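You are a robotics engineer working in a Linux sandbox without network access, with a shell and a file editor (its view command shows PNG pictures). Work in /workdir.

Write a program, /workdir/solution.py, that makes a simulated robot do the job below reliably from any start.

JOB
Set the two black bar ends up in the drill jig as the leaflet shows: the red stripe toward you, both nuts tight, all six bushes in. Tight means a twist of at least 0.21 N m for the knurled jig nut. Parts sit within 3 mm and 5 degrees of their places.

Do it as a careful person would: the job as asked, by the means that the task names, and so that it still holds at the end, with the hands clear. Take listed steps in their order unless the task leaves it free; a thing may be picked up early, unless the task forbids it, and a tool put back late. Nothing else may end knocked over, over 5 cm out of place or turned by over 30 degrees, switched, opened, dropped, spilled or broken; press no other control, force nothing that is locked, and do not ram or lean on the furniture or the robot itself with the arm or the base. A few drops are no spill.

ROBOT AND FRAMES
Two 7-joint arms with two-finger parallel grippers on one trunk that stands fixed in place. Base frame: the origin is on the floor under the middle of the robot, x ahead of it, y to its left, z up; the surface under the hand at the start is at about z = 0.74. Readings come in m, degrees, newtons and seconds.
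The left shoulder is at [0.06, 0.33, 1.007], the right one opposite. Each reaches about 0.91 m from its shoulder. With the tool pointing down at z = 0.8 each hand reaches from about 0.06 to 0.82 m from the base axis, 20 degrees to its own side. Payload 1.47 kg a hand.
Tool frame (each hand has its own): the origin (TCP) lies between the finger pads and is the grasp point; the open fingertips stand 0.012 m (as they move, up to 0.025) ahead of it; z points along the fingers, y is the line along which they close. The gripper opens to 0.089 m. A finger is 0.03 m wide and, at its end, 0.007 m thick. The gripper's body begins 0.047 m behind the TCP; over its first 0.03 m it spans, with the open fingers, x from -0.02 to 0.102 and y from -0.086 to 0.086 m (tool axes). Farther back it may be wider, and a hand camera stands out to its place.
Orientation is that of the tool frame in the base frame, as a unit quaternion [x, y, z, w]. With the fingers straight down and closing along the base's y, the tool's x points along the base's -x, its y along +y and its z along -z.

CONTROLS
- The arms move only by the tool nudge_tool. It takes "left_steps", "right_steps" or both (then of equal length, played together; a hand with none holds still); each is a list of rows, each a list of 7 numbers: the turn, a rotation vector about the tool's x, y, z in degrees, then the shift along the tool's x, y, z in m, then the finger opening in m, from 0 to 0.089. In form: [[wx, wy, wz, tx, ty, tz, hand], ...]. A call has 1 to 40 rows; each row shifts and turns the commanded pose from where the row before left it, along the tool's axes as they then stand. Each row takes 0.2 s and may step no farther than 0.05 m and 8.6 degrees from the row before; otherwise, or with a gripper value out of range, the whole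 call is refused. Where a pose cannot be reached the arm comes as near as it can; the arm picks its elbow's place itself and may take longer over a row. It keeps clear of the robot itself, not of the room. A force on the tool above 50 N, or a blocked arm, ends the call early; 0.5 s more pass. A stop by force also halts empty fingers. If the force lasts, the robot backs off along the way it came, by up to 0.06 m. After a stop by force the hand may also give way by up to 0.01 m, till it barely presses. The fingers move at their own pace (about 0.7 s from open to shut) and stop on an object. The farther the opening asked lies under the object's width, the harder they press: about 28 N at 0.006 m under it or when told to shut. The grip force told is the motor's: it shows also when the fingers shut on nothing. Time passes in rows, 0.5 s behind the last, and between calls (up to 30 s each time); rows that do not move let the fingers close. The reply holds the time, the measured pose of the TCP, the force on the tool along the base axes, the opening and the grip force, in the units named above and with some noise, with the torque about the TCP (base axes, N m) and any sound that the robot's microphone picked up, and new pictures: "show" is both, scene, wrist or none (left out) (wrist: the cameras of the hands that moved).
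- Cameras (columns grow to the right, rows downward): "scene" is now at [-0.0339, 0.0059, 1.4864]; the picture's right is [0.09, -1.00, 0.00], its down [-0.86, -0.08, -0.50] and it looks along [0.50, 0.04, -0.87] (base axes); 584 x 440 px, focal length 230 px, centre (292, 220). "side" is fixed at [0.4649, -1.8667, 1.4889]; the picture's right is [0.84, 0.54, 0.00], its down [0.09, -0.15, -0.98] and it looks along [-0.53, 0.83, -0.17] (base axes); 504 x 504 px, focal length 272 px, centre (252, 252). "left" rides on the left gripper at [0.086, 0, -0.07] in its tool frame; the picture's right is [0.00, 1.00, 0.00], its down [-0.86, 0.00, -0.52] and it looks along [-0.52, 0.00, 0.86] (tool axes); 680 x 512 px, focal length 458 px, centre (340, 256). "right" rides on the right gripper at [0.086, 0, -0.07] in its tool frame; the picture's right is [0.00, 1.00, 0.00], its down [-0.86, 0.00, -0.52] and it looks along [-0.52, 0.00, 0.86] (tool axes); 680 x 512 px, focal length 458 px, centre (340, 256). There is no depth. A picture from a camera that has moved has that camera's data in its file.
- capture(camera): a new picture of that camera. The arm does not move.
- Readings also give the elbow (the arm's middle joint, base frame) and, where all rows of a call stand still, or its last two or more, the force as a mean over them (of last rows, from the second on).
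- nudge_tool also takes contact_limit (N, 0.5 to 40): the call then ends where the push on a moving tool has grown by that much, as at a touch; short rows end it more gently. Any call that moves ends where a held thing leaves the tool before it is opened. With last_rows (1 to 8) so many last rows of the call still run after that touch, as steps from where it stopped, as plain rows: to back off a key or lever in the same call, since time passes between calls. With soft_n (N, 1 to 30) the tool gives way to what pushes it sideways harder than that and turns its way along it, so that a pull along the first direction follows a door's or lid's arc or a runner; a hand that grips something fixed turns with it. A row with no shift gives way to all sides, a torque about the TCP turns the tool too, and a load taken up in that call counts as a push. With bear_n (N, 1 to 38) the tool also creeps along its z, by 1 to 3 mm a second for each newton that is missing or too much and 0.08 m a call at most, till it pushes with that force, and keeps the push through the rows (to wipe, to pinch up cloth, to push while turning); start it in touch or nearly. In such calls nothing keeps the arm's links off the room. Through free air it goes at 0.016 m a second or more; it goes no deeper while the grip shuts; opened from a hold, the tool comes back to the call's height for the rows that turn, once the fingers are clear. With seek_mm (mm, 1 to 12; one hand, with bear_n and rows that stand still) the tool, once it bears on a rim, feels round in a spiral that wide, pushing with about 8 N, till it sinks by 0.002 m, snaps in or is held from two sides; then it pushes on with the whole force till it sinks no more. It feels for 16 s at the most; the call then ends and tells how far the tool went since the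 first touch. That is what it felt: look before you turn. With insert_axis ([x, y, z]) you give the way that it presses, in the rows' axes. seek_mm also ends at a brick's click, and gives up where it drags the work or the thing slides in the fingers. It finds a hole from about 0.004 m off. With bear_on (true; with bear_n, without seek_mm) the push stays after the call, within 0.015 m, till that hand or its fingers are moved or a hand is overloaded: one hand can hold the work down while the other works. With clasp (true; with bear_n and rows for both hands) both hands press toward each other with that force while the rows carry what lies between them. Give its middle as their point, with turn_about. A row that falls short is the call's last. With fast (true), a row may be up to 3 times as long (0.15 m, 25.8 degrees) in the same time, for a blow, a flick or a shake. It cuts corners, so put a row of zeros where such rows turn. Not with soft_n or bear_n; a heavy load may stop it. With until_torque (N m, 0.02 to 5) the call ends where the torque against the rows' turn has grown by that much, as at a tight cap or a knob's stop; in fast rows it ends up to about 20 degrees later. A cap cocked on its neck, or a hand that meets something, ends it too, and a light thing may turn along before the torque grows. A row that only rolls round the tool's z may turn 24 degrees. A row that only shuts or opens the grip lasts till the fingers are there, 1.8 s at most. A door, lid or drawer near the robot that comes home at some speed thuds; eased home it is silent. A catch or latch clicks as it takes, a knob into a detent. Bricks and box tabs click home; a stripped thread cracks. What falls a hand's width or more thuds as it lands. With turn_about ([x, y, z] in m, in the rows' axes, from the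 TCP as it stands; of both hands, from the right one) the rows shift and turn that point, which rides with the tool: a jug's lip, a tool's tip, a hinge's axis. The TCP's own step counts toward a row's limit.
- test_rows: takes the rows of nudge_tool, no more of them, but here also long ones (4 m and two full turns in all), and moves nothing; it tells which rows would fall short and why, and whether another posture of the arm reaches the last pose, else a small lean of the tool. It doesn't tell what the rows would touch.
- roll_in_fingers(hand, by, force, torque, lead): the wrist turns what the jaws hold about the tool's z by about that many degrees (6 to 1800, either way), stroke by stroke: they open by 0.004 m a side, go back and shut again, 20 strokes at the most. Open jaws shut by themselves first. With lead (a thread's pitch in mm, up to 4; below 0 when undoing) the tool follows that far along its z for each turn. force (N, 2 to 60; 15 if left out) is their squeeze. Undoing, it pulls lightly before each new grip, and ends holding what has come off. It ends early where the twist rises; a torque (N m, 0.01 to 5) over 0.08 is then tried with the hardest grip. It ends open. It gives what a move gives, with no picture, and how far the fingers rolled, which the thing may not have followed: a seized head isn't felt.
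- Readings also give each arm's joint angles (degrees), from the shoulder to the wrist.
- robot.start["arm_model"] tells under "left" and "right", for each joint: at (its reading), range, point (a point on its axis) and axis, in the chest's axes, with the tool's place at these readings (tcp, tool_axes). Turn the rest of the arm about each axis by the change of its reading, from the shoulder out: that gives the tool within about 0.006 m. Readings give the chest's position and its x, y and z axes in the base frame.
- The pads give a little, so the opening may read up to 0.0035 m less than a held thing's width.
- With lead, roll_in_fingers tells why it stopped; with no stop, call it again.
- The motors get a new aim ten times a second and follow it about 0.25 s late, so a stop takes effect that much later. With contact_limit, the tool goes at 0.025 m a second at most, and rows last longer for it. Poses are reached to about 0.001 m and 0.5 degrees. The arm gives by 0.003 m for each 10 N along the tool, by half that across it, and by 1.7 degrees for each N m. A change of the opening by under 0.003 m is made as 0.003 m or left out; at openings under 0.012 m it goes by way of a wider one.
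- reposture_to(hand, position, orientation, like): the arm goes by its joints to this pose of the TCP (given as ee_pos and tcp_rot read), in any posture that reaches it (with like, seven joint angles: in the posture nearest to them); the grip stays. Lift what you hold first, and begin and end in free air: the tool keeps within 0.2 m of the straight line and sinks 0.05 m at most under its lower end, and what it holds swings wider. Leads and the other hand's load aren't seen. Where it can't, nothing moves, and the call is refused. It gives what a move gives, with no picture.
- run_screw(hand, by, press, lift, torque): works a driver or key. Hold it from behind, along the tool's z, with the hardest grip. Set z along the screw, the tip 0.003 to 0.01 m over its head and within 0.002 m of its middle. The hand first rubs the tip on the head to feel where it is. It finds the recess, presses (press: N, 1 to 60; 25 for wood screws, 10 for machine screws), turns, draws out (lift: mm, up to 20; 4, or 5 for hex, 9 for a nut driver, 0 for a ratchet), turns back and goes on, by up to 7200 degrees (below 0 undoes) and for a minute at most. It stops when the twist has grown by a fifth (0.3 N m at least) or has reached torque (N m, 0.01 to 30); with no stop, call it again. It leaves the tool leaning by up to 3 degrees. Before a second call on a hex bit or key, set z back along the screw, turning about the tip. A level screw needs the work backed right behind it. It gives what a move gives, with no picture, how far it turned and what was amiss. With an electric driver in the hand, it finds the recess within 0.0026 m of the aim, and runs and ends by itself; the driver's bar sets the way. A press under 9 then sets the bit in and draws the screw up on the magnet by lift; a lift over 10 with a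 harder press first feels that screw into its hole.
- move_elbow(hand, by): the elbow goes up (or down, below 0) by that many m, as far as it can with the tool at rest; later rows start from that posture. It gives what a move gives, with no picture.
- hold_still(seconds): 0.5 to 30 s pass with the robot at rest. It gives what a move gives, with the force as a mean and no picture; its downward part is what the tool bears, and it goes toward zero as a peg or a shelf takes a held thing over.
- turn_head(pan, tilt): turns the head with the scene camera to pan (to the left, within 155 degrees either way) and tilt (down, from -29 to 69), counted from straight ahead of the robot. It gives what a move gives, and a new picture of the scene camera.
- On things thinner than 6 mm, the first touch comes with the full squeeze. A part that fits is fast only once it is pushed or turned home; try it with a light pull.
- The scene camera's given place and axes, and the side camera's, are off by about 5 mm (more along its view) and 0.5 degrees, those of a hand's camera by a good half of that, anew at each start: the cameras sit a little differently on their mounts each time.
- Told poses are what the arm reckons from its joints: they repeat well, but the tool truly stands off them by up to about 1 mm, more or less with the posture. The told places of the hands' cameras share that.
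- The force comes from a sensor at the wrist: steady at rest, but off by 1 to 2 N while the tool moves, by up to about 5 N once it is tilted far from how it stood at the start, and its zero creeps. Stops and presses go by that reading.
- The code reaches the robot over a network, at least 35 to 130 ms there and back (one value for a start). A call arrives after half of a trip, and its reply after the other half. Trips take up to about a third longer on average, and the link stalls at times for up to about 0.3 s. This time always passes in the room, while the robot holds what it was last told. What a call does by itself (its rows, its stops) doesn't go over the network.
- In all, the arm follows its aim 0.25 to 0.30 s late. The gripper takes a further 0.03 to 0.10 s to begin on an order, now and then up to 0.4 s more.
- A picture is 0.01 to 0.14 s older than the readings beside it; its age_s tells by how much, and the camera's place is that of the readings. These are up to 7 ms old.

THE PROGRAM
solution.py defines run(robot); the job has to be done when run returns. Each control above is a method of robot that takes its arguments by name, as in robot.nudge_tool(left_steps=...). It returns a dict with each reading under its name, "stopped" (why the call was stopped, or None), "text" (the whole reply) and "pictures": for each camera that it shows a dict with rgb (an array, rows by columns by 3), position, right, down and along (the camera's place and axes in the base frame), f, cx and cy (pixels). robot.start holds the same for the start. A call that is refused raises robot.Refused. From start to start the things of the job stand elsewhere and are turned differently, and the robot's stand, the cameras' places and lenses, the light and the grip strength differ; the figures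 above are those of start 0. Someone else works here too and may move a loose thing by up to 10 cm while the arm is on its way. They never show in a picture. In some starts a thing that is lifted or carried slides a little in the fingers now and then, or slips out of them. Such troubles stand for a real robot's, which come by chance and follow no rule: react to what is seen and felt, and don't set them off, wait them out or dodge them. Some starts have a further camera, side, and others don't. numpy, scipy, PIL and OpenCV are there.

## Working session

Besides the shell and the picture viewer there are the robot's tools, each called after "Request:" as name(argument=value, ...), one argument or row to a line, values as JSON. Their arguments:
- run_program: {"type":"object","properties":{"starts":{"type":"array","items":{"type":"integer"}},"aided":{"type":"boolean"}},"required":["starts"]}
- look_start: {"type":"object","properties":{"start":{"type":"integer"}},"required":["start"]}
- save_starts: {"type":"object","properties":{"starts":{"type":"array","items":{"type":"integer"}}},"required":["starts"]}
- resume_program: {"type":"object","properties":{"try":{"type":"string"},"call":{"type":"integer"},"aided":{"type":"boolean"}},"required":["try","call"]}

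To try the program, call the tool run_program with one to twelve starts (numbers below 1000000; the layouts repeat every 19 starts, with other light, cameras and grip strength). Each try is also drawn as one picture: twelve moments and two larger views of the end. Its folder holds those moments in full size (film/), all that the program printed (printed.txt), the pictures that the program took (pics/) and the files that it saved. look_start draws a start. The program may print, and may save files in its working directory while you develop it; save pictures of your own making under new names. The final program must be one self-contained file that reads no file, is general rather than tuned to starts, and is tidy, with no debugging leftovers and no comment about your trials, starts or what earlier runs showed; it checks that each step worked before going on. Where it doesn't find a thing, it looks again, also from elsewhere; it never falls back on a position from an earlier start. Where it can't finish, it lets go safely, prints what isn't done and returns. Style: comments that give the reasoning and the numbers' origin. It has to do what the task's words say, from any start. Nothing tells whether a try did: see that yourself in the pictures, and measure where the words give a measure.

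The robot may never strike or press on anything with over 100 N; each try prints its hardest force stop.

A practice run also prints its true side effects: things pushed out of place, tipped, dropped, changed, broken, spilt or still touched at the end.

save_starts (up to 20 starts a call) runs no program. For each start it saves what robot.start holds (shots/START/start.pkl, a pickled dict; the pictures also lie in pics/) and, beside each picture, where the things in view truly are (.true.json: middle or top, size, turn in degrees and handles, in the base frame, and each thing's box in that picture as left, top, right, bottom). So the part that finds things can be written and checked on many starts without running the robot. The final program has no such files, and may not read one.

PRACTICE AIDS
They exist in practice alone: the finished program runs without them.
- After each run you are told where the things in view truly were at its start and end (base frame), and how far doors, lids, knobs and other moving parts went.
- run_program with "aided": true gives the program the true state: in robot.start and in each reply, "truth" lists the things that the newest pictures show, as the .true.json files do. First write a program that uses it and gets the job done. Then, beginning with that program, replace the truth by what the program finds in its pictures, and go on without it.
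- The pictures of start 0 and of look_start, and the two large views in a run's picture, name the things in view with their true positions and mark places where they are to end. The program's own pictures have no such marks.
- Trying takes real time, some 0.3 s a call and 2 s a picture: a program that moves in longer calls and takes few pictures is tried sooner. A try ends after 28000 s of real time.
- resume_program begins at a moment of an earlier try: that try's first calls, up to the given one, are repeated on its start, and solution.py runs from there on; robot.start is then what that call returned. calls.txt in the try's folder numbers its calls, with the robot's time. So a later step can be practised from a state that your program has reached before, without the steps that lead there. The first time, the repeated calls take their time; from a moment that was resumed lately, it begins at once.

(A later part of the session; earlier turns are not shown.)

```bash
cd /workdir && cat src/p8_job.py; cat e_roll.py; cat d_log.py
```

```text
# ------------------------------------------------------------------- the job

# Where a part is tried in turn: mm toward the shoulder, mm to the side, and degrees about its axis.
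TRIES = [(0, 0, 0), (0, 0, 0), (0.7, 0, 0), (0, 0.7, 0), (0, -0.7, 0), (-0.8, 0, 0), (1.2, 1, 0), (1.2, -1, 0)]
BUSH_TRIES = [(0, 0, turn) for turn in (0, 30, -30, 0, 15, -15)]
LEEWAY = 2.6 * MM       # a part that is home is seen up to 1.8 mm higher


class Job(Bench):
    def work(self):
        while self.todo:
            self.carry_out(self.todo[0])
            del self.todo[0]

    def carry_out(self, step):
        """Does a step.  Whatever goes wrong, it frees the hand, looks over the bench and tries again."""
        for attempt in range(10):
            self.whim = np.clip(attempt - 2, 0, 4)
            try:
                if attempt:
                    self.free_hand()
                if attempt or self.vacant is None:
                    self.survey(attempt)
                if step.kind is BAR:
                    self.clear_the_way()
                return self.tighten(step) if step.tighten else self.bring(step)
            except Trouble as trouble:
                print(f"Trying to {step}: {trouble}.")
                if isinstance(trouble, Lost) or attempt and not self.missing(step.kind):
                    self.fallen.add(step.kind)
        raise Trouble(f"there is no way to {step}")

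    def bring(self, step):
        # One that is stuck in its seat comes first.  Of two loose ones, the one
        # that lies farther left goes to the left side, which is done first.
        base = self.plate if step.kind in BUSHES else self.jig
        part = max((part for part in self.parts if part.kind is step.kind),
                   key=lambda part: (part.base is base, part.frame[1, 3]), default=None)
        if part is None:
            raise Trouble("none is to be seen")
        seat = shifted(step.seat, UP * part.kind.stop * MM)
        for _ in range(5):              # one that is upside down takes up to four moves to stand up
            choice = self.plan(part, part.frame, base.frame @ seat)
            if choice:
                break
            if not (self.move_aside(part, base.frame @ seat) or any(map(self.move_aside, self.neighbours(part)))):
                break
        if choice is None:
            self.drag_out(part)
            raise Lost(f"the {part} was hemmed in, and has been dragged out")
        self.take(part, *choice)
        try:
            self.insert(base, seat)
        except Lost:                    # if it slipped out over its seat, it may have fallen into it
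            if np.linalg.norm((part.frame - base.frame @ seat)[:2, 3]) > 5 * MM:
                raise
            part.pass_to(base)
            part.place = pose(*seat[:3, 3], yaw_of(part.place))
        self.withdraw(choice[1])
        self.confirm(part, (base.frame @ step.seat)[2, 3], part.kind.stop * MM)
        self.parts.remove(part)
        self.seated.append(part)

    def tighten(self, step):
        """Runs a nut down its thread (M8, 1.25 mm a turn) to 0.3 N m, which is well over the 0.21 asked for."""
        nut = min((part for part in self.seated if part.kind is NUT),
                  key=lambda part: distance(part.frame, self.jig.frame @ step.seat))
        choice = self.plan(nut, nut.frame, nut.frame)
        if choice is None:
            raise Trouble("no hand can reach it")
        self.reach_for(nut, *choice)
        hand, stopped = self.hand, None
        for _ in range(6):              # a call lasts a minute, or about three turns; it takes six
            stopped = hand.call("roll_in_fingers", hand=hand.name, by=1800, force=20, torque=0.3, lead=1.25)["stopped"]
            hand.aim = hand.tool
            if stopped:
                break
        self.withdraw(choice[1])
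        self.confirm(nut, (self.jig.frame @ step.seat)[2, 3], 0)
        if "rose to the torque" not in (stopped or ""):
            raise Trouble(f"it doesn't take the torque ({stopped})")

    def confirm(self, part, z, allowed):
        """Sees that a part is at most so much above its home at the height z; else notes where it is."""
        home = at_height(part.frame, z)
        starts = [shifted(home, UP * up * MM) for up in range(0, 13, 3)]
        for _ in range(2):              # from close by, and then from higher up
            share = refit(part, starts, [self.hand.look()], (0.6, 0.6, 1.5, 1.5, 1.5, 1), self.known, reach=8)
            self.rise()
            if share > 0.5:
                break
        if share <= 0.5:
            part.frame = home
            self.lose(part)
            raise Lost(f"the {part} isn't to be seen in its place")
        proud = part.frame[2, 3] - z
        if proud > allowed + LEEWAY:
            part.askew = 3
            raise Trouble(f"the {part} stands {proud / MM:.0f} mm too high")
        part.frame, part.askew = shifted(home, UP * proud * (proud > LEEWAY)), 0

    def lose(self, part):
        """The next survey is to look for a part anew."""
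        if part in self.parts:
            part.pass_to(None)

    # Making room

    def clear_the_way(self):
        """Moves the parts out that the bar ends, which overhang the jig, would hem in."""
        ghosts = [Part(BAR, self.jig.frame @ step.seat) for step in STEPS if step.kind is BAR]
        points = cKDTree(np.vstack([ghost.skin[:, :2] for ghost in ghosts]))
        for part in [part for part in self.parts if part.base is None and part.kind is not BAR]:
            gap = points.query(part.skin[:, :2])[0].min()
            if gap < 0.07:
                self.parts += ghosts
                hemmed_in = gap < 0.015 or not self.holds(part, part.frame, part.frame)
                del self.parts[-2:]
                if hemmed_in:
                    self.move_aside(part)

    def neighbours(self, part):
        """The loose parts that lie so near to one that they may keep the fingers from it."""
        points = cKDTree(part.skin)
        return [other for other in self.parts
                if other is not part and other.base is None and points.query(other.skin)[0].min() < 0.03]

    def move_aside(self, part, target=None):
        """Stands a part up at a free place from where it can be taken to its target; tells if it has moved it.

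        If that can't be done in one go, it is laid on its side where it can be stood up.
        One that is upside down gains by any move.  The target is over the jig, unless one is given.
        """
        kind = part.kind
        if target is None:
            target = at_height(self.jig.frame, OVER_ALL)
        stands = kind.rests[:1] if upright(part.frame) else kind.rocks + kind.rests[:1]

        def leads_on(spot):
            if upright(spot):
                return self.plan(part, kind.settled(spot), target)
            return any(leads_on(stood) for rest in stands for stood, _ in self.placings(part, spot, rest))

        for rest in stands + kind.rests[1:]:
            for spot, choice in islice(self.placings(part, part.frame, rest), 30):
                if part.frame[2, 2] < -0.5 and not upright(spot) or leads_on(spot):
                    self.take(part, *choice)
                    self.put_down(spot)
                    if spot[2, 2] < -0.5:
                        raise Lost(f"the {part} was set down where it may topple")
                    return True
        return False

    def drag_out(self, part):
        """Slides a part into the open: the plate by pressing on it, any other by what the fingers can nip of it."""
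        ways, pressing = self.ways_to_drag(part), part.kind is PLATE and upright(part.frame)

        def serves(hand, grip, shift):
            return np.isfinite(self.best_turn(hand, part, shifted(part.frame, shift), grip, [pose()])[0])

        for grip, hand in product(PRESSES if pressing else nips(part), self.hands):
            if ways and grip.clears(part.shape) and serves(hand, grip, np.zeros(3)):
                for shift in (shift for shift in ways if serves(hand, grip, shift)):
                    self.reach_for(part, hand, grip, part.frame)
                    if pressing:
                        hand.wipe(shift, 12)
                    else:
                        hand.set_fingers(0)     # it may turn between them, to any width
                        hand.feel(shifted(hand.aim, shift), 3 * MM, 8)
                    return self.withdraw(grip)
        raise Trouble(f"no hand can take the {part}")

    # Taking

    def reach_for(self, part, hand, grip, frame):
        """Brings a hand's open fingers round a part, which is taken to be in the like pose frame."""
        part.frame = frame
        self.change_to(hand)
        tool = part.frame @ grip.tool
        hand.set_fingers(grip.wide)
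        hand.travel(*stations(tool))
        # Look from 90 mm up, and again with the fingertips 8 mm over it.
        up = way_out(tool)
        over = part.skin[:, 2].max() + 8 * MM - lowest(finger_shape(grip.wide), tool)
        views = []
        for height, slack, reach in ((0.09, 4, 14), (over, 1, 6)):
            if hand.feel(shifted(part.frame @ grip.tool, up * height), 5 * MM, 6):
                raise Trouble(f"the fingers met something over the {part}")
            views.append(hand.look())
            part.fit(views, slack, slack, self.known, reach, starts=5)
            # Unless something hides it, it has to show in the newest picture: someone may have moved it.
            # The share of its edges met is over 0.4 if it is there, and 0.1 to 0.3 if not.
            if (self.in_sight(part, views[-1])
                    and fit(part, views[-1:], (0.3, 0.3, 0.3, 0, 0, 0), self.known, reach=2) < 0.3):
                self.lose(part)
                raise Trouble(f"the {part} isn't where it was")
        tool = part.frame @ grip.tool
        tool = shifted(tool, up * max(BENCH - lowest(hand_shape(grip.wide), tool), 0))
        hand.move(shifted(tool, up * over))
        hand.feel(tool, 3 * MM, 6)
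        if hand.tool[2, 3] > tool[2, 3] + 2 * MM:
            raise Trouble(f"the fingers met something beside the {part}")

    def take(self, part, hand, grip, frame):
        self.reach_for(part, hand, grip, frame)
        if grip is FLUSH:
            hand.feel(shifted(hand.aim, UP * -2.5 * MM), 1 * MM, 2)
        width = hand.set_fingers(grip.shut)
        if not grip.fits(width):
            raise Trouble(f"the fingers shut to {width / MM:.1f} mm on the {part}")
        hand.part, hand.grip = part, grip
        part.pass_to(hand)
        part.place = shifted(part.place, (0, -(part.place @ grip.tool)[1, 3], 0))    # the pads have centred it
        hand.move(shifted(hand.aim, UP * 18 * MM), 4 * MM)
        self.rise()

    def rise(self):
        if self.hand.aim[2, 3] < CARRY - MM:
            self.hand.move(at_height(self.hand.aim, CARRY))

    # Setting down

    def carry(self, frame, height):
        """Brings the held part so many mm over a place.

        Gives the like pose that the hand holds it for, and whether it met something on its way down.
        """
        hand, part = self.hand, self.hand.part
        cost, frame = self.best_turn(hand, part, frame, hand.grip)
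        if not np.isfinite(cost):
            raise OutOfReach(f"the hand can't bring the {part} there")
        tool = frame @ inverse(part.place)
        above = shifted(tool, UP * height * MM)
        if distance(hand.aim, above) > 5 * MM or np.linalg.norm(turn_between(hand.aim, above)) > 5:
            self.rise()
            hand.travel(*stations(tool))
        return frame, hand.feel(above, 5 * MM, 6)

    def see_hold(self, view):
        """A part may have slid down between the pads, or swung about the line between them; tells if it is found."""
        hand, part = self.hand, self.hand.part
        pads, before = hand.tool @ hand.grip.pinch, part.frame
        starts = [shifted(pads @ pose(pitch=pitch) @ inverse(pads) @ before, UP * -slid * MM)
                  for pitch in (0, 6, -6, 12, -12) for slid in (0, 3, 6, -3)]
        found = refit(part, starts, [view], (0.5, 0.3, 1.2, 0.5, 2, 0.7), self.known, pivot=pads, reach=8) > 0.45
        if not found:
            part.frame = before
        return found

    def insert(self, base, seat):
        """Puts the held part into its seat; if it sticks, draws it out and tries anew."""
        hand, part = self.hand, self.hand.part
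        height = part.kind.depth + 10
        for inward, aside, turn in BUSH_TRIES if part.kind in BUSHES else TRIES:
            with suppress(OutOfReach):
                frame, touched = self.carry(base.frame @ seat @ pose(yaw=turn), height)
                place, view = inverse(base.frame) @ frame, hand.look()
                if touched or not self.see_hold(view):
                    raise Trouble(f"the {part} isn't in the fingers as it was, or something is in its way")
                self.see_base(base, view)
                # A push makes the arm give way outward, so it starts 0.3 mm toward the shoulder.
                toward = unit((hand.arm.shoulder - frame[:3, 3]) * (1, 1, 0))
                shift = (0.3 + inward) * toward + aside * np.cross(UP, toward)
                tool = shifted(base.frame @ place @ inverse(part.place), shift * MM)
                if self.push_home(tool):
                    hand.let_go(base)
                    part.place = place
                    return
                hand.move(shifted(hand.aim, UP * 8 * MM), 2 * MM)
                hand.move(shifted(tool, UP * height * MM), 4 * MM)
        raise Trouble(f"the {part} doesn't go in")

    def see_base(self, base, view):
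        """The tool stands off its told pose by up to 1 mm, by posture: so the seat is found in this very one."""
        hand, above = self.hand, self.hand.aim
        if hand.part.kind is PLATE:     # it hides the jig, which has to be seen from beside it
            hand.move(shifted(above, base.frame[:3, :3] @ (-0.08, 0, 0.02)))
            view = hand.look()
        share = fit(base, [view], (1, 1, 0.5, 0, 0, 0.3), self.known)
        if hand.aim is not above:
            hand.move(above)
        if share < 0.45:
            raise Trouble(f"the place for the {hand.part} doesn't look as it should")

    def push_home(self, tool):
        """Lowers the held part from just over its seat; tells whether the tool got down to its pose."""
        hand, kind = self.hand, self.hand.part.kind
        force = 8 if kind is NUT else 12

        def short():
            return (hand.tool[2, 3] - tool[2, 3]) / MM

        hand.settle(shifted(tool, UP * (kind.depth + 2.5) * MM))
        # Aimed 5 mm into the seat, the arm pushes with about 8 N if the part stays on the rim.
        hand.feel(shifted(tool, UP * (kind.depth - 5) * MM), 1.5 * MM, force)
        if short() > kind.depth - 3 and kind not in BUSHES:
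            # On a chamfer, giving way to the side (0.2 mm for each N) lets it slide in.
            tool = shifted(tool, np.clip(0.2 * hand.read("force") * (1, 1, 0), -1, 1) * MM)
            hand.feel(shifted(tool, UP * (kind.depth - 6) * MM), 1 * MM, force)
        if short() > kind.depth - 3:
            return False
        if short() < 7 or not hand.feel(shifted(tool, UP * 4 * MM), 3 * MM, force):
            hand.feel(shifted(tool, UP * -4 * MM), 1.5 * MM, force)
        return short() < 2.5

    def put_down(self, spot):
        """Sets the held part down at a free spot on the bench."""
        hand, part, grip = self.hand, self.hand.part, self.hand.grip
        frame, touched = self.carry(spot, 20)
        if not touched:
            if self.see_hold(hand.look()):
                hand.move(shifted(frame @ inverse(part.place), UP * 5 * MM), 4 * MM)
            hand.feel(at_height(hand.aim, (frame @ inverse(part.place))[2, 3] - 8 * MM), 1 * MM, 2.5)
        hand.let_go(None)
        part.frame, part.askew = part.kind.settled(frame), 0
        self.withdraw(grip)
        self.rise()

    def withdraw(self, grip):
        self.hand.set_fingers(grip.wide)
        self.hand.move(shifted(self.hand.aim, way_out(self.hand.aim) * 25 * MM), 5 * MM)

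    def free_hand(self):
        """Sets down what the hand holds, and lifts the hand clear."""
        hand, part = self.hand, self.hand.part
        if part:
            self.rise()
            for rest in part.kind.rests:
                for spot in self.free_spots(part, rest):
                    if hand.part and np.isfinite(self.best_turn(hand, part, spot, hand.grip)[0]):
                        with suppress(OutOfReach):
                            self.put_down(spot)
        if hand.part:                   # with no free spot in reach, it goes on what lies below
            hand.feel(at_height(hand.aim, BENCH), 4 * MM, 4)
            hand.let_go(None)
        hand.set_fingers(max(hand.opening, hand.read("width") + 7 * MM))
        self.rise()


def run(robot):
    job = Job(robot)
    try:
        job.work()
    except Trouble as trouble:
        print(f"Giving up, since {trouble}.  Not done: {'; '.join(map(str, job.todo))}.")
        with suppress(Trouble):
            job.free_hand()
    with suppress(Trouble):
        job.hand.park()
# dev test of the recovery: lays the bar ends on their sides
_bring=Job.bring; _count={}; _rng=[None]
def _bring_laid(self,step):
    if _rng[0] is None: _rng[0]=np.random.default_rng(int(abs(self.jig.frame[0,3]*1e6)))
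    r=_rng[0]; mine=[p for p in self.parts if p.kind is BAR]
    if step.kind is SLEEVE: self.todo[1:]=[]; return
    if step.kind is BAR and mine and _count.get(id(step),0)<2:
        part=max(mine,key=lambda p:p.frame[1,3])
        if not upright(part.frame):
            for _ in range(3):
                if not upright(part.frame): self.move_aside(part,self.jig.frame@step.seat)
        _count[id(step)]=_count.get(id(step),0)+1
        for sign in r.permutation([1,-1]):
            keep=BAR.fallen_grips; BAR.fallen_grips=[pinch(22,12.5,yaw,x=34,roll=q,depth=3,cost=ASIDE) for yaw in (0,180) for q in (20,-20)]
            options=list(islice(self.placings(part,part.frame,(6.3,55*sign)),40)); BAR.fallen_grips=keep
            if options and upright(part.frame):
                spot,choice=options[r.integers(len(options))]; note('== LAY')
                self.take(part,*choice); self.put_down(spot); raise Lost('test')
    return _bring(self,step)
Job.bring=_bring_laid
# ---- development logging (not part of the final program)
import pickle as _pickle, sys as _sys, time as _time, io as _io, base64 as _b64, zlib as _zlib, builtins as _bi
_log=open('log.txt','w'); _views=[]; _fits=[]; _n=[0]; _robot=[None]
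np.set_printoptions(precision=2,suppress=True,linewidth=200)
def note(*a): _bi.print(*a,file=_log,flush=True)
def print(*a): _bi.print(*a); note('!! ',*a)
def _six(T): return np.r_[T[:3,3]*1e3,Rotation.from_matrix(T[:3,:3]).as_rotvec(degrees=True)]
class _Spy:
    def __init__(s,robot): s._r=robot; s.start=robot.start; s.Refused=robot.Refused; s.job=None
    def __getattr__(s,control):
        def call(**k):
            name=k.get('hand') or ('left' if 'left_steps' in k else 'right')
            try: r=getattr(s._r,control)(**k)
            except s.Refused as e: note('   REFUSED',control,e); raise
            _n[0]+=1
            rows=k.get(name+'_steps'); opts={a:b for a,b in k.items() if not a.endswith('_steps') and a not in('position','orientation','like','hand')}
            st=str(r['stopped'] or '').replace("the force on the tool changed by as much as was asked; the commanded pose now lies on the row's line, as far along as the tool got",'TOUCH')
            extra={a:b for a,b in r.items() if a not in('pictures','truth','text','stopped','time') and not a.startswith(('left_','right_','chest','head','stopped in')) and 'joints allow' not in a and b}
            note('   c%d %s %s%s %s t%.0f'%(_n[0],name[0],control[:5],len(rows) if rows else '',opts or '',r['time']),(np.array(r[name+'_ee_pos'])*1e3).round(1),'F',np.array(r[name+'_force']),'w%.1f'%(r[name+'_width']*1e3),('q %s like %s'%(np.round(r[name+'_joint angles']),np.round(k['like'])) if 'like' in k else 'q3 %.0f'%r[name+'_joint angles'][2]),'STOP '+st if st else '',extra or '')
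            if control=='roll_in_fingers' and r['stopped'] and 'rose to' not in r['stopped']: note('   TEXT',r['text'][:600])
            return r
        return call
_view=Hand.view
def _lview(self,reply):
    v=_view(self,reply); v.n=len(_views); _views.append((self.name,reply['pictures'][self.name],self.tool,float(self.read('width')),reply.get('truth'))); return v
Hand.view=_lview
_fit=fit
def _name(t): return t.kind.name if hasattr(t,'kind') else 'jig' if t.shape is JIG else 'block' if t.shape is BLOCK else '?'
def fit(thing,views,slack,others=(),pivot=None,**k):
    F=thing.frame; q=_fit(thing,views,slack,others,pivot,**k); P=F if pivot is None else pivot
    who=_sys._getframe(1).f_code.co_name
    if who in('refit','fit'): who=_sys._getframe(2).f_code.co_name
    _fits.append(dict(who=who,name=_name(thing),views=[v.n for v in views],before=F,after=thing.frame,pivot=pivot,slack=slack,mount=views[0].camera.mount,others=[(_name(o),o.frame) for o in others if o is not thing],share=q,k=k))
    if who not in('matches','match'): note('  f%d %s %s v%s share %.2f moved'%(len(_fits)-1,who,_name(thing),[v.n for v in views],q),_six(inverse(P)@thing.frame@inverse(F)@P),*(['agree %.2f'%agreement(thing,thing.kind.colour,views,others)] if who in() else []))
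    return q
def _globals():
    G={k:v for k,v in globals().items() if isinstance(v,(Kind,Shape)) or (isinstance(v,type) and v.__module__==Job.__module__)}
    G.update({'step%d'%i:s for i,s in enumerate(STEPS)}); G.update({'shape '+s.kind.name:s.kind.shape for s in STEPS}); G['robot']=_robot[0]; return G
class _P(_pickle.Pickler):
    def __init__(s,f): super().__init__(f); s.ids={id(v):k for k,v in _globals().items()}
    def persistent_id(s,o): return s.ids.get(id(o))
class _U(_pickle.Unpickler):
    def persistent_load(s,k): return _globals()[k]
def _wrap(cls,name):
    f=getattr(cls,name)
    def g(self,*a,**k):
        note('== %s'%name,*[str(x)+(str((x.frame[:3,3]*1e3).round(1)) if isinstance(x,Part) else '') for x in a if isinstance(x,(Part,Step))])
        if name=='carry_out' and self.vacant is not None:
            if self.vacant is not None: self.start_views=[]
            b=_io.BytesIO(); _P(b).dump(self); open('state_%d.z'%_n[0],'wb').write(_zlib.compress(b.getvalue())); note('   state',_n[0])
        r=f(self,*a,**k)
        if name=='survey': note('   stock',[(str(p),(p.frame[:3,3]*1e3).round().astype(int).tolist())+(() if upright(p.frame) else (p.frame[2,:3].round(2).tolist(),)) for p in self.parts if p.base is None])
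        return r
    setattr(cls,name,g)
for _m in ('carry_out','reach_for','insert','put_down','survey','move_aside','free_hand','drag_out'): _wrap(Job,_m)
_puzzle=puzzle_out
def puzzle_out(kind,*a):
    score,part=_puzzle(kind,*a); note('   puzzled',kind.name,round(score,2),(part.skin.mean(0)/MM).round(),part.frame[2,:3].round(2)); return score,part
_push=Job.push_home
def _lpush(self,tool):
    ok=_push(self,tool); note('   home' if ok else '   STUCK',round((self.hand.tool[2,3]-tool[2,3])/MM,2),self.hand.read('force')); return ok
Job.push_home=_lpush
_refit=refit
def refit(thing,starts,*a,**k):
    q=_refit(thing,starts,*a,**k)
    if _sys._getframe(1).f_code.co_name=='confirm': note('   seen',round(q,2),_six(inverse(starts[0])@thing.frame)) # _confirm
    return q
_run=run
def run(robot):
    global Job
    robot=_robot[0]=_Spy(robot)
    if '_STATE' in globals():
        _n[0]=_CALL; job=_U(_io.BytesIO(_zlib.decompress(_b64.b64decode(_STATE)))).load(); job.left.readings.update(robot.start)
        _new=Job.__new__; _init=Job.__init__
        Job.__init__=lambda self,robot: self.__dict__.update(job.__dict__)
    try: _run(robot)
    finally: _pickle.dump(_views,open('views.pkl','wb')); _pickle.dump(_fits,open('fits.pkl','wb'))
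_call=Hand.call; _least=[9,0]
def _lcall(self,control,**a):
    try: return _call(self,control,**a)
    finally:
        c,r=self.balls(self.angles[None],.03); g=self.room.gaps(c,r)[0,:13]
        if g.min()<.022: note('   TIGHT ball',g.argmin(),'%.0f'%(g.min()*1e3),'call',_n[0])
Hand.call=_lcall
```

```bash
cd /workdir && grep -n -E "^(==|!!)|stock|puzzled" runs/032_start87/log.txt | cut -c1-260 | sed -n 1,90p
```

```text
1:== carry_out put in the left spigot
2:== survey
48:   stock [('bridge plate', [421, 104, 740]), ('bar end', [540, 303, 740]), ('bar end', [577, -218, 740]), ('sleeve', [665, -18, 740]), ('sleeve', [648, 200, 740]), ('saddle', [537, 214, 740]), ('saddle', [680, 89, 740]), ('nut', [526, -94, 740]), ('nut', [4
49:== reach_for spigot[336.1 252.  746.4]
65:== insert
83:== carry_out put in the right spigot
85:== reach_for spigot[337.4 -48.  746.4]
105:== insert
123:== carry_out put in the left saddle
125:== reach_for saddle[536.9 214.1 740.5]
141:== insert
157:== carry_out put in the right saddle
159:== reach_for saddle[680.2  89.4 740.1]
175:== insert
193:== carry_out put in the left bar end
195:== LAY
196:== reach_for bar end[540.5 303.1 740.4]
214:!!  Trying to put in the left bar end: the bar end has left the fingers.
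215:== free_hand
218:== survey
267:   puzzled bar end 0.74 [489. 295. 756.] [-0.03 -0.02  1.  ]
294:   puzzled bar end 0.62 [ 524. -221.  756.] [-0.03 -0.01  1.  ]
295:   stock [('bridge plate', [421, 104, 740]), ('sleeve', [665, -18, 740]), ('sleeve', [649, 200, 740]), ('nut', [409, -157, 740]), ('nut', [526, -94, 740]), ('bar end', [540, 311, 741]), ('bar end', [577, -217, 740])]
296:== LAY
297:== reach_for bar end[540.5 311.1 741. ]
314:== put_down
318:!!  Trying to put in the left bar end: the bar end has left the fingers.
319:== free_hand
321:== survey
375:   puzzled bar end 0.65 [580. 242. 754.] [-0.06  1.    0.08]
393:   puzzled bar end 0.61 [ 524. -221.  756.] [-0.03 -0.    1.  ]
394:   stock [('bridge plate', [421, 104, 740]), ('sleeve', [648, 200, 740]), ('sleeve', [665, -18, 740]), ('nut', [526, -94, 739]), ('nut', [409, -158, 739]), ('bar end', [564, 189, 756], [-0.06, 1.0, 0.07]), ('bar end', [577, -217, 740])]
395:== move_aside bar end[563.6 188.6 756.4]
396:== reach_for bar end[563.6 188.6 756.4]
428:== put_down
457:== reach_for bar end[560.  260.  740.5]
481:== insert
503:== carry_out put in the right bar end
505:== LAY
506:== reach_for bar end[ 577.3 -217.2  740.3]
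522:== put_down
533:!!  Trying to put in the right bar end: test.
534:== free_hand
536:== survey
583:   puzzled bar end 0.66 [610. 335. 754.] [-0.06 -1.    0.08]
584:   stock [('bridge plate', [421, 104, 740]), ('sleeve', [648, 200, 740]), ('sleeve', [665, -18, 740]), ('nut', [526, -94, 740]), ('nut', [409, -157, 740]), ('bar end', [599, 281, 756], [-0.06, -1.0, 0.07])]
585:== move_aside bar end[598.9 281.  756.2]
586:== reach_for bar end[598.9 281.  756.2]
608:!!  Trying to put in the right bar end: the bar end has left the fingers.
609:== free_hand
612:== survey
666:   puzzled bar end 0.72 [629. 307. 755.] [-0.06  1.    0.07]
667:   stock [('bridge plate', [421, 104, 740]), ('sleeve', [648, 200, 740]), ('sleeve', [665, -18, 740]), ('nut', [526, -94, 740]), ('nut', [408, -157, 739]), ('bar end', [576, 288, 757], [-0.06, 1.0, 0.07])]
668:== move_aside bar end[576.  288.5 756.6]
669:== reach_for bar end[576.  288.5 756.6]
693:== put_down
722:== LAY
723:== reach_for bar end[520.  240.  740.5]
748:== put_down
773:!!  Trying to put in the right bar end: the right hand was stopped: stopped in row 5 (right hand): the held thing left the tool; the commanded pose is now the measured one.
774:== free_hand
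776:== put_down
805:== survey
859:   puzzled bar end 0.67 [502. 291. 756.] [-0.03 -0.    1.  ]
860:   stock [('bridge plate', [421, 104, 740]), ('sleeve', [665, -18, 740]), ('sleeve', [649, 200, 740]), ('nut', [526, -94, 740]), ('nut', [409, -157, 740]), ('bar end', [519, 240, 741])]
861:== reach_for bar end[519.4 240.3 741. ]
877:== insert
919:== carry_out put in the left sleeve
```

```bash
cd /workdir && sed -n '196,214p;297,318p;396,457p' runs/032_start87/log.txt | grep -v "^  f" | cut -c1-200; echo ......; sed -n '586,608p;669,722p' runs/032_start87/log.txt | grep -v "^  f" | cut -c1-200
```

```text
== reach_for bar end[540.5 303.1 740.4]
   c109 l nudge2  t200 [571.8  24.7 911.2] F [-0.3  0.  -0.4] w29.2 q3 -19  
   c110 l repos  t202 [509.1 320.2 909.8] F [-0.3  0.2 -0.7] w29.2 q [ 65.  21. -79. 120.  41.  72. 131.] like [ 66.  22. -80. 119.  41.  73. 130.]  
   c111 l nudge12 {'contact_limit': 6} t205 [518.  351.2 862.6] F [-0.2  0.1 -0.2] w29.2 q3 -69  
   TIGHT ball 11 9 call 111
   c112 l nudge1 {'show': 'wrist'} t206 [517.9 351.1 862.7] F [-0.2  0.1 -0.3] w29.2 q3 -69  
   TIGHT ball 11 9 call 112
   c113 l nudge8 {'contact_limit': 6} t208 [514.3 338.1 825.4] F [-0.2 -0.5  0. ] w29.2 q3 -65  
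   c114 l nudge1 {'show': 'wrist'} t209 [514.2 338.3 825.3] F [-0.1 -0.4 -0.1] w29.2 q3 -65  
   c115 l nudge1  t210 [514.2 338.2 825.4] F [-0.1 -0.3 -0.1] w29.2 q3 -65  
   c116 l nudge19 {'contact_limit': 6} t214 [507.5 319.2 772. ] F [-0.1  0.2 -0.1] w29.2 q3 -59  
   c117 l nudge2  t216 [507.5 319.2 772.3] F [-0.4  0.4  0. ] w22.1 q3 -59  
   c118 l nudge5  t217 [508.3 319.1 790.5] F [-0.2  0.  -0.8] w22.1 q3 -61  
   c119 l nudge5  t219 [507.6 318.8 873.8] F [-0.1 -0.4 -0.1] w14.3 q3 -74 STOP stopped in row 4 (left hand): the held thing left the tool; the commanded pose is now the measured one 
!!  Trying to put in the left bar end: the bar end has left the fingers.
== reach_for bar end[540.5 311.1 741. ]
   c160 r repos  t359 [ 299.8 -420.3 1149.9] F [ 0.2  0.4 -0.4] w88.7 q [-22. -40.   1. 121.   0.  99.  99.] like [-21. -40.   0. 121.  -0.  99.  99.]  
   c161 l nudge2  t360 [ 420.   300.1 1500.3] F [-0.5  0.2  0.1] w28.9 q3 20  
   c162 l repos  t362 [504.3 307.5 909.5] F [0.  0.8 0.6] w28.9 q [ -6.  -4.   2. 134.  26.  47.  -4.] like [ -4.  -4.   0. 134.  25.  47.  -4.]  
   c163 l nudge12 {'contact_limit': 6} t365 [496.  337.6 862.8] F [-0.4  0.2  0.5] w28.9 q3 -0  
   c164 l nudge1 {'show': 'wrist'} t366 [496.  337.3 863. ] F [-0.2  0.1  0.6] w28.9 q3 -0  
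   c165 l nudge8 {'contact_limit': 6} t368 [500.1 325.  824.5] F [-0.4  0.4 -0.1] w28.9 q3 1  
   c166 l nudge1 {'show': 'wrist'} t369 [500.1 325.1 824.8] F [-0.4  0.6 -0.1] w28.9 q3 1  
   c167 l nudge1  t370 [500.4 325.3 825. ] F [-0.4  0.3 -0.2] w28.9 q3 2  
   c168 l nudge19 {'contact_limit': 6} t374 [506.1 307.7 772.6] F [-0.4  0.2  0. ] w28.9 q3 5  
   c169 l nudge2  t376 [506.3 307.8 772.8] F [-0.5  0.3  0.5] w22.1 q3 5  
   c170 l nudge5  t377 [505.7 307.2 791.3] F [-0.3  0.2 -0.8] w22.1 q3 4  
   c171 l nudge5  t379 [506.1 308.3 910.3] F [-0.2  0.4 -0.7] w22.1 q3 1  
== put_down
   REFUSED reposture_to it found no way there; nothing moved
   c172 l repos  t381 [ 379.6  170.1 1049.5] F [-0.2  0.3 -0.7] w22.1 q [  2. -26.  20. 126.   9.  78. -60.] like [  2. -25.  20. 126.   9.  78. -60.]  
   c173 l repos  t384 [499.6 262.1 915.2] F [-0.3  1.1 -0.4] w15.0 q [ -10.  -15.   26.  156.   40.    5. -111.] like [  -5.  -14.   20.  157.   43.    1. -115.] STOP stopped (left hand): the held thi
!!  Trying to put in the left bar end: the bar end has left the fingers.
== reach_for bar end[563.6 188.6 756.4]
   c210 r repos  t522 [ 299.8 -420.  1149.7] F [0.2 0.5 0.5] w88.7 q [-22. -40.   1. 121.   0.  99.  99.] like [-21. -40.   0. 121.  -0.  99.  99.]  
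   c211 l nudge2  t523 [ 420.1  300.  1499.6] F [-0.4  0.2 -0.1] w28.9 q3 20  
   c212 l repos  t525 [ 379.2  169.9 1049.6] F [-1.   0.6 -0.1] w28.9 q [  1. -26.  20. 126.   9.  78.   7.] like [  2. -25.  20. 126.   9.  78.   7.]  
   c213 l repos  t527 [595.8 314.5 910.1] F [-0.9 -0.5  0.5] w28.9 q [ 19.  36. -38.  84.  41.  92.  23.] like [ 20.  37. -40.  84.  42.  93.  22.]  
   TIGHT ball 11 19 call 213
   c214 l nudge10 {'contact_limit': 6} t530 [589.  319.7 862.4] F [-0.4  0.2 -0.1] w28.9 q3 -37  
   TIGHT ball 11 14 call 214
   c215 l nudge1 {'show': 'wrist'} t530 [589.1 319.8 862.8] F [-0.3  0.2 -0.1] w28.9 q3 -37  
   TIGHT ball 11 14 call 215
   c216 l nudge10 {'contact_limit': 6} t533 [593.2 316.9 813.2] F [-0.4  0.5  0. ] w28.9 q3 -34  
   TIGHT ball 11 16 call 216
   c217 l nudge1 {'show': 'wrist'} t534 [593.3 316.9 813.5] F [-0.5  0.5  0.1] w28.9 q3 -34  
   TIGHT ball 11 17 call 217
   c218 l nudge1  t535 [593.3 316.9 813.5] F [-0.5  0.5  0. ] w28.9 q3 -34  
   TIGHT ball 11 17 call 218
   c219 l nudge14 {'contact_limit': 6} t538 [597.  315.2 773.4] F [-0.6  0.2 -0.2] w28.9 q3 -34  
   TIGHT ball 11 19 call 219
   c220 l nudge2  t540 [597.  315.2 773.5] F [-0.7  2.3 -0.3] w22.1 q3 -34  
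   TIGHT ball 11 19 call 220
   c221 l nudge5  t541 [597.6 314.6 790.7] F [ 0.1  1.1 -0.5] w22.1 q3 -34  
   TIGHT ball 11 20 call 221
   c222 l nudge5  t543 [596.5 315.3 910.4] F [-0.4  0.1 -1. ] w22.1 q3 -38  
   TIGHT ball 11 19 call 222
== put_down
   c223 l repos  t547 [431.5 253.3 910.2] F [ 0.2  0.4 -0.7] w22.1 q [  40.   -8.   -1.  146.  -60.   66. -156.] like [  38.   -7.    0.  146.  -60.   66. -156.]  
   c224 l nudge23 {'contact_limit': 6} t552 [431.6 252.9 799.2] F [ 0.1  0.4 -0.5] w22.1 q3 -2  
   c225 l nudge1 {'show': 'wrist'} t553 [431.3 253.1 799.3] F [ 0.   0.3 -0.5] w22.1 q3 -2  
   c226 l nudge4  t556 [430.1 254.3 784.7] F [-0.2  0.4 -0.2] w22.1 q3 -3  
   c227 l nudge14 {'contact_limit': 2.5} t558 [430.1 254.4 777.3] F [0.  0.3 0.6] w22.1 q3 -3 STOP stopped in row 11 (left hand): TOUCH 
   c228 l nudge2  t560 [430.2 254.4 777.3] F [-0.1  0.5  0.1] w29.2 q3 -3  
   c229 l nudge8  t562 [404.6 241.3 801.7] F [0.1 0.5 0. ] w29.2 q3 0  
   c230 l nudge5  t564 [404.  241.4 909.9] F [ 0.1  0.3 -0.1] w29.2 q3 2  
== reach_for bar end[560.  260.  740.5]
......
== reach_for bar end[598.9 281.  756.2]
   c293 l nudge2  t733 [610.6 335.8 919.8] F [-0.4  0.4 -0.2] w28.6 q3 -39  
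   c294 l repos  t736 [594.5 323.5 909.8] F [-0.4  0.2  0. ] w28.6 q [ 70.  20. -78. 128.  68.  42.   8.] like [ 72.  22. -80. 127.  70.  44.   7.]  
   c295 l nudge15 {'contact_limit': 6} t739 [545.8 349.4 863.1] F [-0.5  0.4 -0.1] w28.6 q3 -79  
   TIGHT ball 11 21 call 295
   c296 l nudge1 {'show': 'wrist'} t740 [545.8 349.4 863.1] F [-0.5  0.6  0. ] w28.6 q3 -79  
   TIGHT ball 11 21 call 296
   c297 l nudge12 {'contact_limit': 6} t743 [572.5 336.4 815.1] F [0.  0.4 0. ] w28.6 q3 -62  
   c298 l nudge1 {'show': 'wrist'} t744 [572.3 336.2 815.2] F [-0.1  0.4  0. ] w28.6 q3 -63  
   c299 l nudge1  t745 [572.4 336.2 815.2] F [-0.2  0.4  0. ] w28.6 q3 -63  
   c300 l nudge17 {'contact_limit': 6} t749 [595.8 324.4 773.8] F [ 0.5  0.  -0.2] w28.6 q3 -56  
   c301 l nudge2  t750 [595.6 325.2 773.6] F [ 0.1  0.5 -0.2] w21.8 q3 -56  
   c302 l nudge5  t752 [595.7 325.5 791.5] F [-0.2  0.4 -1.1] w21.8 q3 -58  
   c303 l nudge5  t754 [595.2 325.3 908.1] F [-0.1  0.6 -0.5] w15.3 q3 -77 STOP stopped in row 5 (left hand): the held thing left the tool; the commanded pose is now the measured one {'heard': 'thud'}
!!  Trying to put in the right bar end: the bar end has left the fingers.
== reach_for bar end[576.  288.5 756.6]
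   c330 l nudge2  t848 [628.6 306.9 920.3] F [-0.3  0.3 -0.2] w28.9 q3 -40  
   c331 l repos  t854 [618.5 289.5 909.8] F [ 0.1  0.  -0.6] w28.9 q [  32.   49.  -35.   64.    3.   97. -143.] like [  35.   50.  -40.   64.    7.   97. -145.]  
   c332 l nudge15 {'contact_limit': 6} t858 [648.5 243.2 863.3] F [-0.1  0.4  0.3] w28.9 q3 -31  
   c333 l nudge1 {'show': 'wrist'} t858 [648.5 243.2 863.4] F [-0.3  0.4  0.1] w28.9 q3 -31  
   c334 l nudge12 {'contact_limit': 6} t862 [632.1 267.4 815.5] F [-0.2  0.8 -0.6] w28.9 q3 -33  
   c335 l nudge1 {'show': 'wrist'} t862 [632.1 267.5 815.6] F [-0.3  0.8 -0.6] w28.9 q3 -33  
   c336 l nudge1  t864 [632.2 267.4 815.6] F [-0.2  0.6 -0.6] w28.9 q3 -33  
   c337 l nudge17 {'contact_limit': 6} t868 [617.3 288.4 773. ] F [ 0.2  0.7 -0.2] w28.9 q3 -32  
   c338 l nudge2  t869 [617.2 288.4 773. ] F [-0.5  0.7 -0.8] w21.8 q3 -32  
   c339 l nudge5  t870 [617.5 288.8 792.2] F [-0.1  0.5 -0.9] w21.8 q3 -33  
   c340 l nudge5  t872 [617.3 288.9 909.6] F [-0.6  0.8 -0.9] w21.8 q3 -35  
== put_down
   c341 l repos  t876 [486.8 251.7 910.6] F [-0.1  0.5 -1. ] w21.8 q [ 23.  -7.  -0. 139. -43.  48.  23.] like [ 22.  -6.   0. 139. -43.  47.  23.]  
   c342 l nudge24 {'contact_limit': 6} t882 [487.5 252.6 791.9] F [-0.3  0.9 -1. ] w21.8 q3 -2  
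   c343 l nudge1 {'show': 'wrist'} t882 [487.5 252.6 792.2] F [-0.4  0.9 -1. ] w21.8 q3 -2  
   c344 l nudge5  t885 [486.5 253.1 775.6] F [ 0.   0.6 -1.1] w21.8 q3 -3  
   c345 l nudge14 {'contact_limit': 2.5} t886 [486.7 252.9 773.4] F [0.2 0.6 0.3] w21.8 q3 -3 STOP stopped in row 6 (left hand): TOUCH 
   c346 l nudge2  t888 [486.6 253.  773.4] F [-0.1  0.5 -0.3] w29.2 q3 -3  
   c347 l nudge6  t889 [478.5 238.2 798.2] F [ 0.3  0.4 -0.5] w29.2 q3 -1  
   c348 l nudge5  t891 [478.4 238.8 910.2] F [-0.1  0.8 -0.2] w29.2 q3 1  
== LAY
```

```bash
cd /workdir && for s in 81 76 78 70; do echo "#### $s"; grep -n -E "^(==|!!)" runs/032_start$s/log.txt | grep -v -E "spigot|saddle|free_hand|survey" | cut -c1-120 | sed -n 1,44p; done
```

```text
#### 81
76:== insert
115:== insert
208:== insert
245:== insert
264:== carry_out put in the left bar end
266:== LAY
267:== reach_for bar end[351.5 418.7 740.2]
293:== put_down
303:!!  Trying to put in the left bar end: test.
375:== move_aside bar end[616.7 -79.4 756.4]
376:== reach_for bar end[616.7 -79.4 756.4]
396:== put_down
408:== LAY
409:== reach_for bar end[420.  280.  740.5]
434:!!  Trying to put in the left bar end: the bar end has left the fingers.
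510:== move_aside bar end[483.2 272.2 756.5]
511:== reach_for bar end[483.2 272.2 756.5]
535:== put_down
564:== move_aside bar end[420.  280.  756.2]
565:== reach_for bar end[420.  280.  756.2]
587:== put_down
598:== reach_for bar end[420.  280.  740.5]
614:== insert
656:== carry_out put in the right bar end
658:== LAY
659:== reach_for bar end[ 537.2 -127.7  740.5]
680:== put_down
709:!!  Trying to put in the right bar end: test.
765:== move_aside bar end[ 578.7 -101.8  756.4]
766:== reach_for bar end[ 578.7 -101.8  756.4]
786:== put_down
815:== LAY
816:== reach_for bar end[600.  -40.  740.5]
832:== put_down
842:!!  Trying to put in the right bar end: test.
902:== move_aside bar end[ 499.  -101.4  756.3]
903:== reach_for bar end[ 499.  -101.4  756.3]
928:== put_down
957:== reach_for bar end[600.  -40.  740.5]
973:== insert
1013:== carry_out put in the left sleeve
#### 76
75:== insert
121:== insert
160:== insert
246:== insert
284:== carry_out put in the left bar end
286:== move_aside bridge plate[351.5 139.3 740.4]
287:== reach_for bridge plate[351.5 139.3 740.4]
303:== put_down
313:== LAY
314:== reach_for bar end[526.7 332.4 739.7]
338:== put_down
367:!!  Trying to put in the left bar end: test.
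436:== move_aside bar end[419.7 302.9 757. ]
437:== reach_for bar end[419.7 302.9 757. ]
461:== put_down
490:== LAY
491:== reach_for bar end[480.  -40.  740.5]
519:== put_down
548:!!  Trying to put in the left bar end: test.
626:== move_aside bar end[460.5 -61.7 757. ]
627:== reach_for bar end[460.5 -61.7 757. ]
652:== put_down
662:== reach_for bar end[480.  340.  740.5]
687:== insert
737:== carry_out put in the right bar end
739:== LAY
740:== reach_for bar end[ 369.3 -114.6  741. ]
760:== put_down
789:!!  Trying to put in the right bar end: test.
839:== move_aside bar end[519.5 -98.6 756.8]
840:== reach_for bar end[519.5 -98.6 756.8]
862:== put_down
892:== LAY
893:== reach_for bar end[460.  -60.  740.5]
917:== put_down
919:!!  Trying to put in the right bar end: the bar end has left the fingers.
977:== move_aside bar end[554.1  -8.7 756.3]
978:== reach_for bar end[554.1  -8.7 756.3]
1002:!!  Trying to put in the right bar end: the bar end has left the fingers.
1065:== move_aside bar end[555.2  -7.4 756.3]
1066:== reach_for bar end[555.2  -7.4 756.3]
1091:== put_down
1121:== reach_for bar end[480.  -60.  740.5]
1145:== insert
#### 78
64:== insert
112:== insert
205:== insert
250:== insert
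266:== carry_out put in the left bar end
268:== LAY
269:== reach_for bar end[582.3 350.  739.9]
293:== put_down
322:!!  Trying to put in the left bar end: test.
391:== move_aside bar end[516.5 338.9 756.4]
392:== reach_for bar end[516.5 338.9 756.4]
418:== put_down
447:== LAY
448:== reach_for bar end[560.  340.  740.5]
464:== put_down
493:!!  Trying to put in the left bar end: test.
568:== move_aside bar end[556.9 461.8 756.4]
569:== reach_for bar end[556.9 461.8 756.4]
593:!!  Trying to put in the left bar end: the bar end has left the fingers.
669:== move_aside bar end[518.2 468.7 756.3]
670:== reach_for bar end[518.2 468.7 756.3]
694:== put_down
724:== reach_for bar end[560.  340.  740.5]
746:== insert
787:== carry_out put in the right bar end
789:== LAY
790:== reach_for bar end[483.5 -68.6 741.2]
816:== put_down
845:!!  Trying to put in the right bar end: test.
899:== move_aside bar end[638.1 -64.9 756.6]
900:== reach_for bar end[638.1 -64.9 756.6]
916:== put_down
945:== LAY
946:== reach_for bar end[560.  -20.  740.5]
971:== put_down
1000:!!  Trying to put in the right bar end: test.
1058:== reach_for bar end[539.2 365.  741.2]
1078:== insert
1119:== carry_out put in the left sleeve
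#### 70
66:== insert
111:== insert
150:== insert
191:== insert
208:== carry_out put in the left bar end
210:== move_aside nut[623.6  74.2 740.2]
211:== reach_for nut[623.6  74.2 740.2]
231:== put_down
241:== LAY
242:== reach_for bar end[494.1 375.  740.3]
253:!!  Trying to put in the left bar end: the bar end isn't where it was.
286:== LAY
287:== reach_for bar end[571.  341.4 740.4]
303:== put_down
332:!!  Trying to put in the left bar end: test.
408:== move_aside bar end[479.3 378.8 756.6]
409:== reach_for bar end[479.3 378.8 756.6]
430:== put_down
460:== reach_for bar end[480.  240.  740.5]
476:== insert
518:== carry_out put in the right bar end
520:== LAY
521:== reach_for bar end[ 404.3 -217.2  741. ]
551:== put_down
580:!!  Trying to put in the right bar end: test.
635:== move_aside bar end[396.9 181.1 756.3]
636:== reach_for bar end[396.9 181.1 756.3]
699:!!  Trying to put in the right bar end: the left arm finds no clear way to [0.39 0.22 0.91].
760:== move_aside bar end[397.  181.1 756.1]
761:== reach_for bar end[397.  181.1 756.1]
824:!!  Trying to put in the right bar end: the left arm finds no clear way to [0.39 0.22 0.91].
882:== move_aside bar end[397.  181.1 756.2]
883:== reach_for bar end[397.  181.1 756.2]
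946:!!  Trying to put in the right bar end: the left arm finds no clear way to [0.39 0.22 0.91].
1000:== move_aside bar end[397.1 181.1 756.4]
1001:== reach_for bar end[397.1 181.1 756.4]
1064:!!  Trying to put in the right bar end: the left arm finds no clear way to [0.39 0.22 0.91].
1118:== move_aside bar end[397.  181.3 756.4]
1119:== reach_for bar end[397.  181.3 756.4]
1182:!!  Trying to put in the right bar end: the left arm finds no clear way to [0.39 0.22 0.91].
1243:== move_aside bar end[397.  181.1 756.3]
1244:== reach_for bar end[397.  181.1 756.3]
1307:!!  Trying to put in the right bar end: the left arm finds no clear way to [0.39 0.22 0.91].
1366:== move_aside bar end[396.9 181.  756.5]
```

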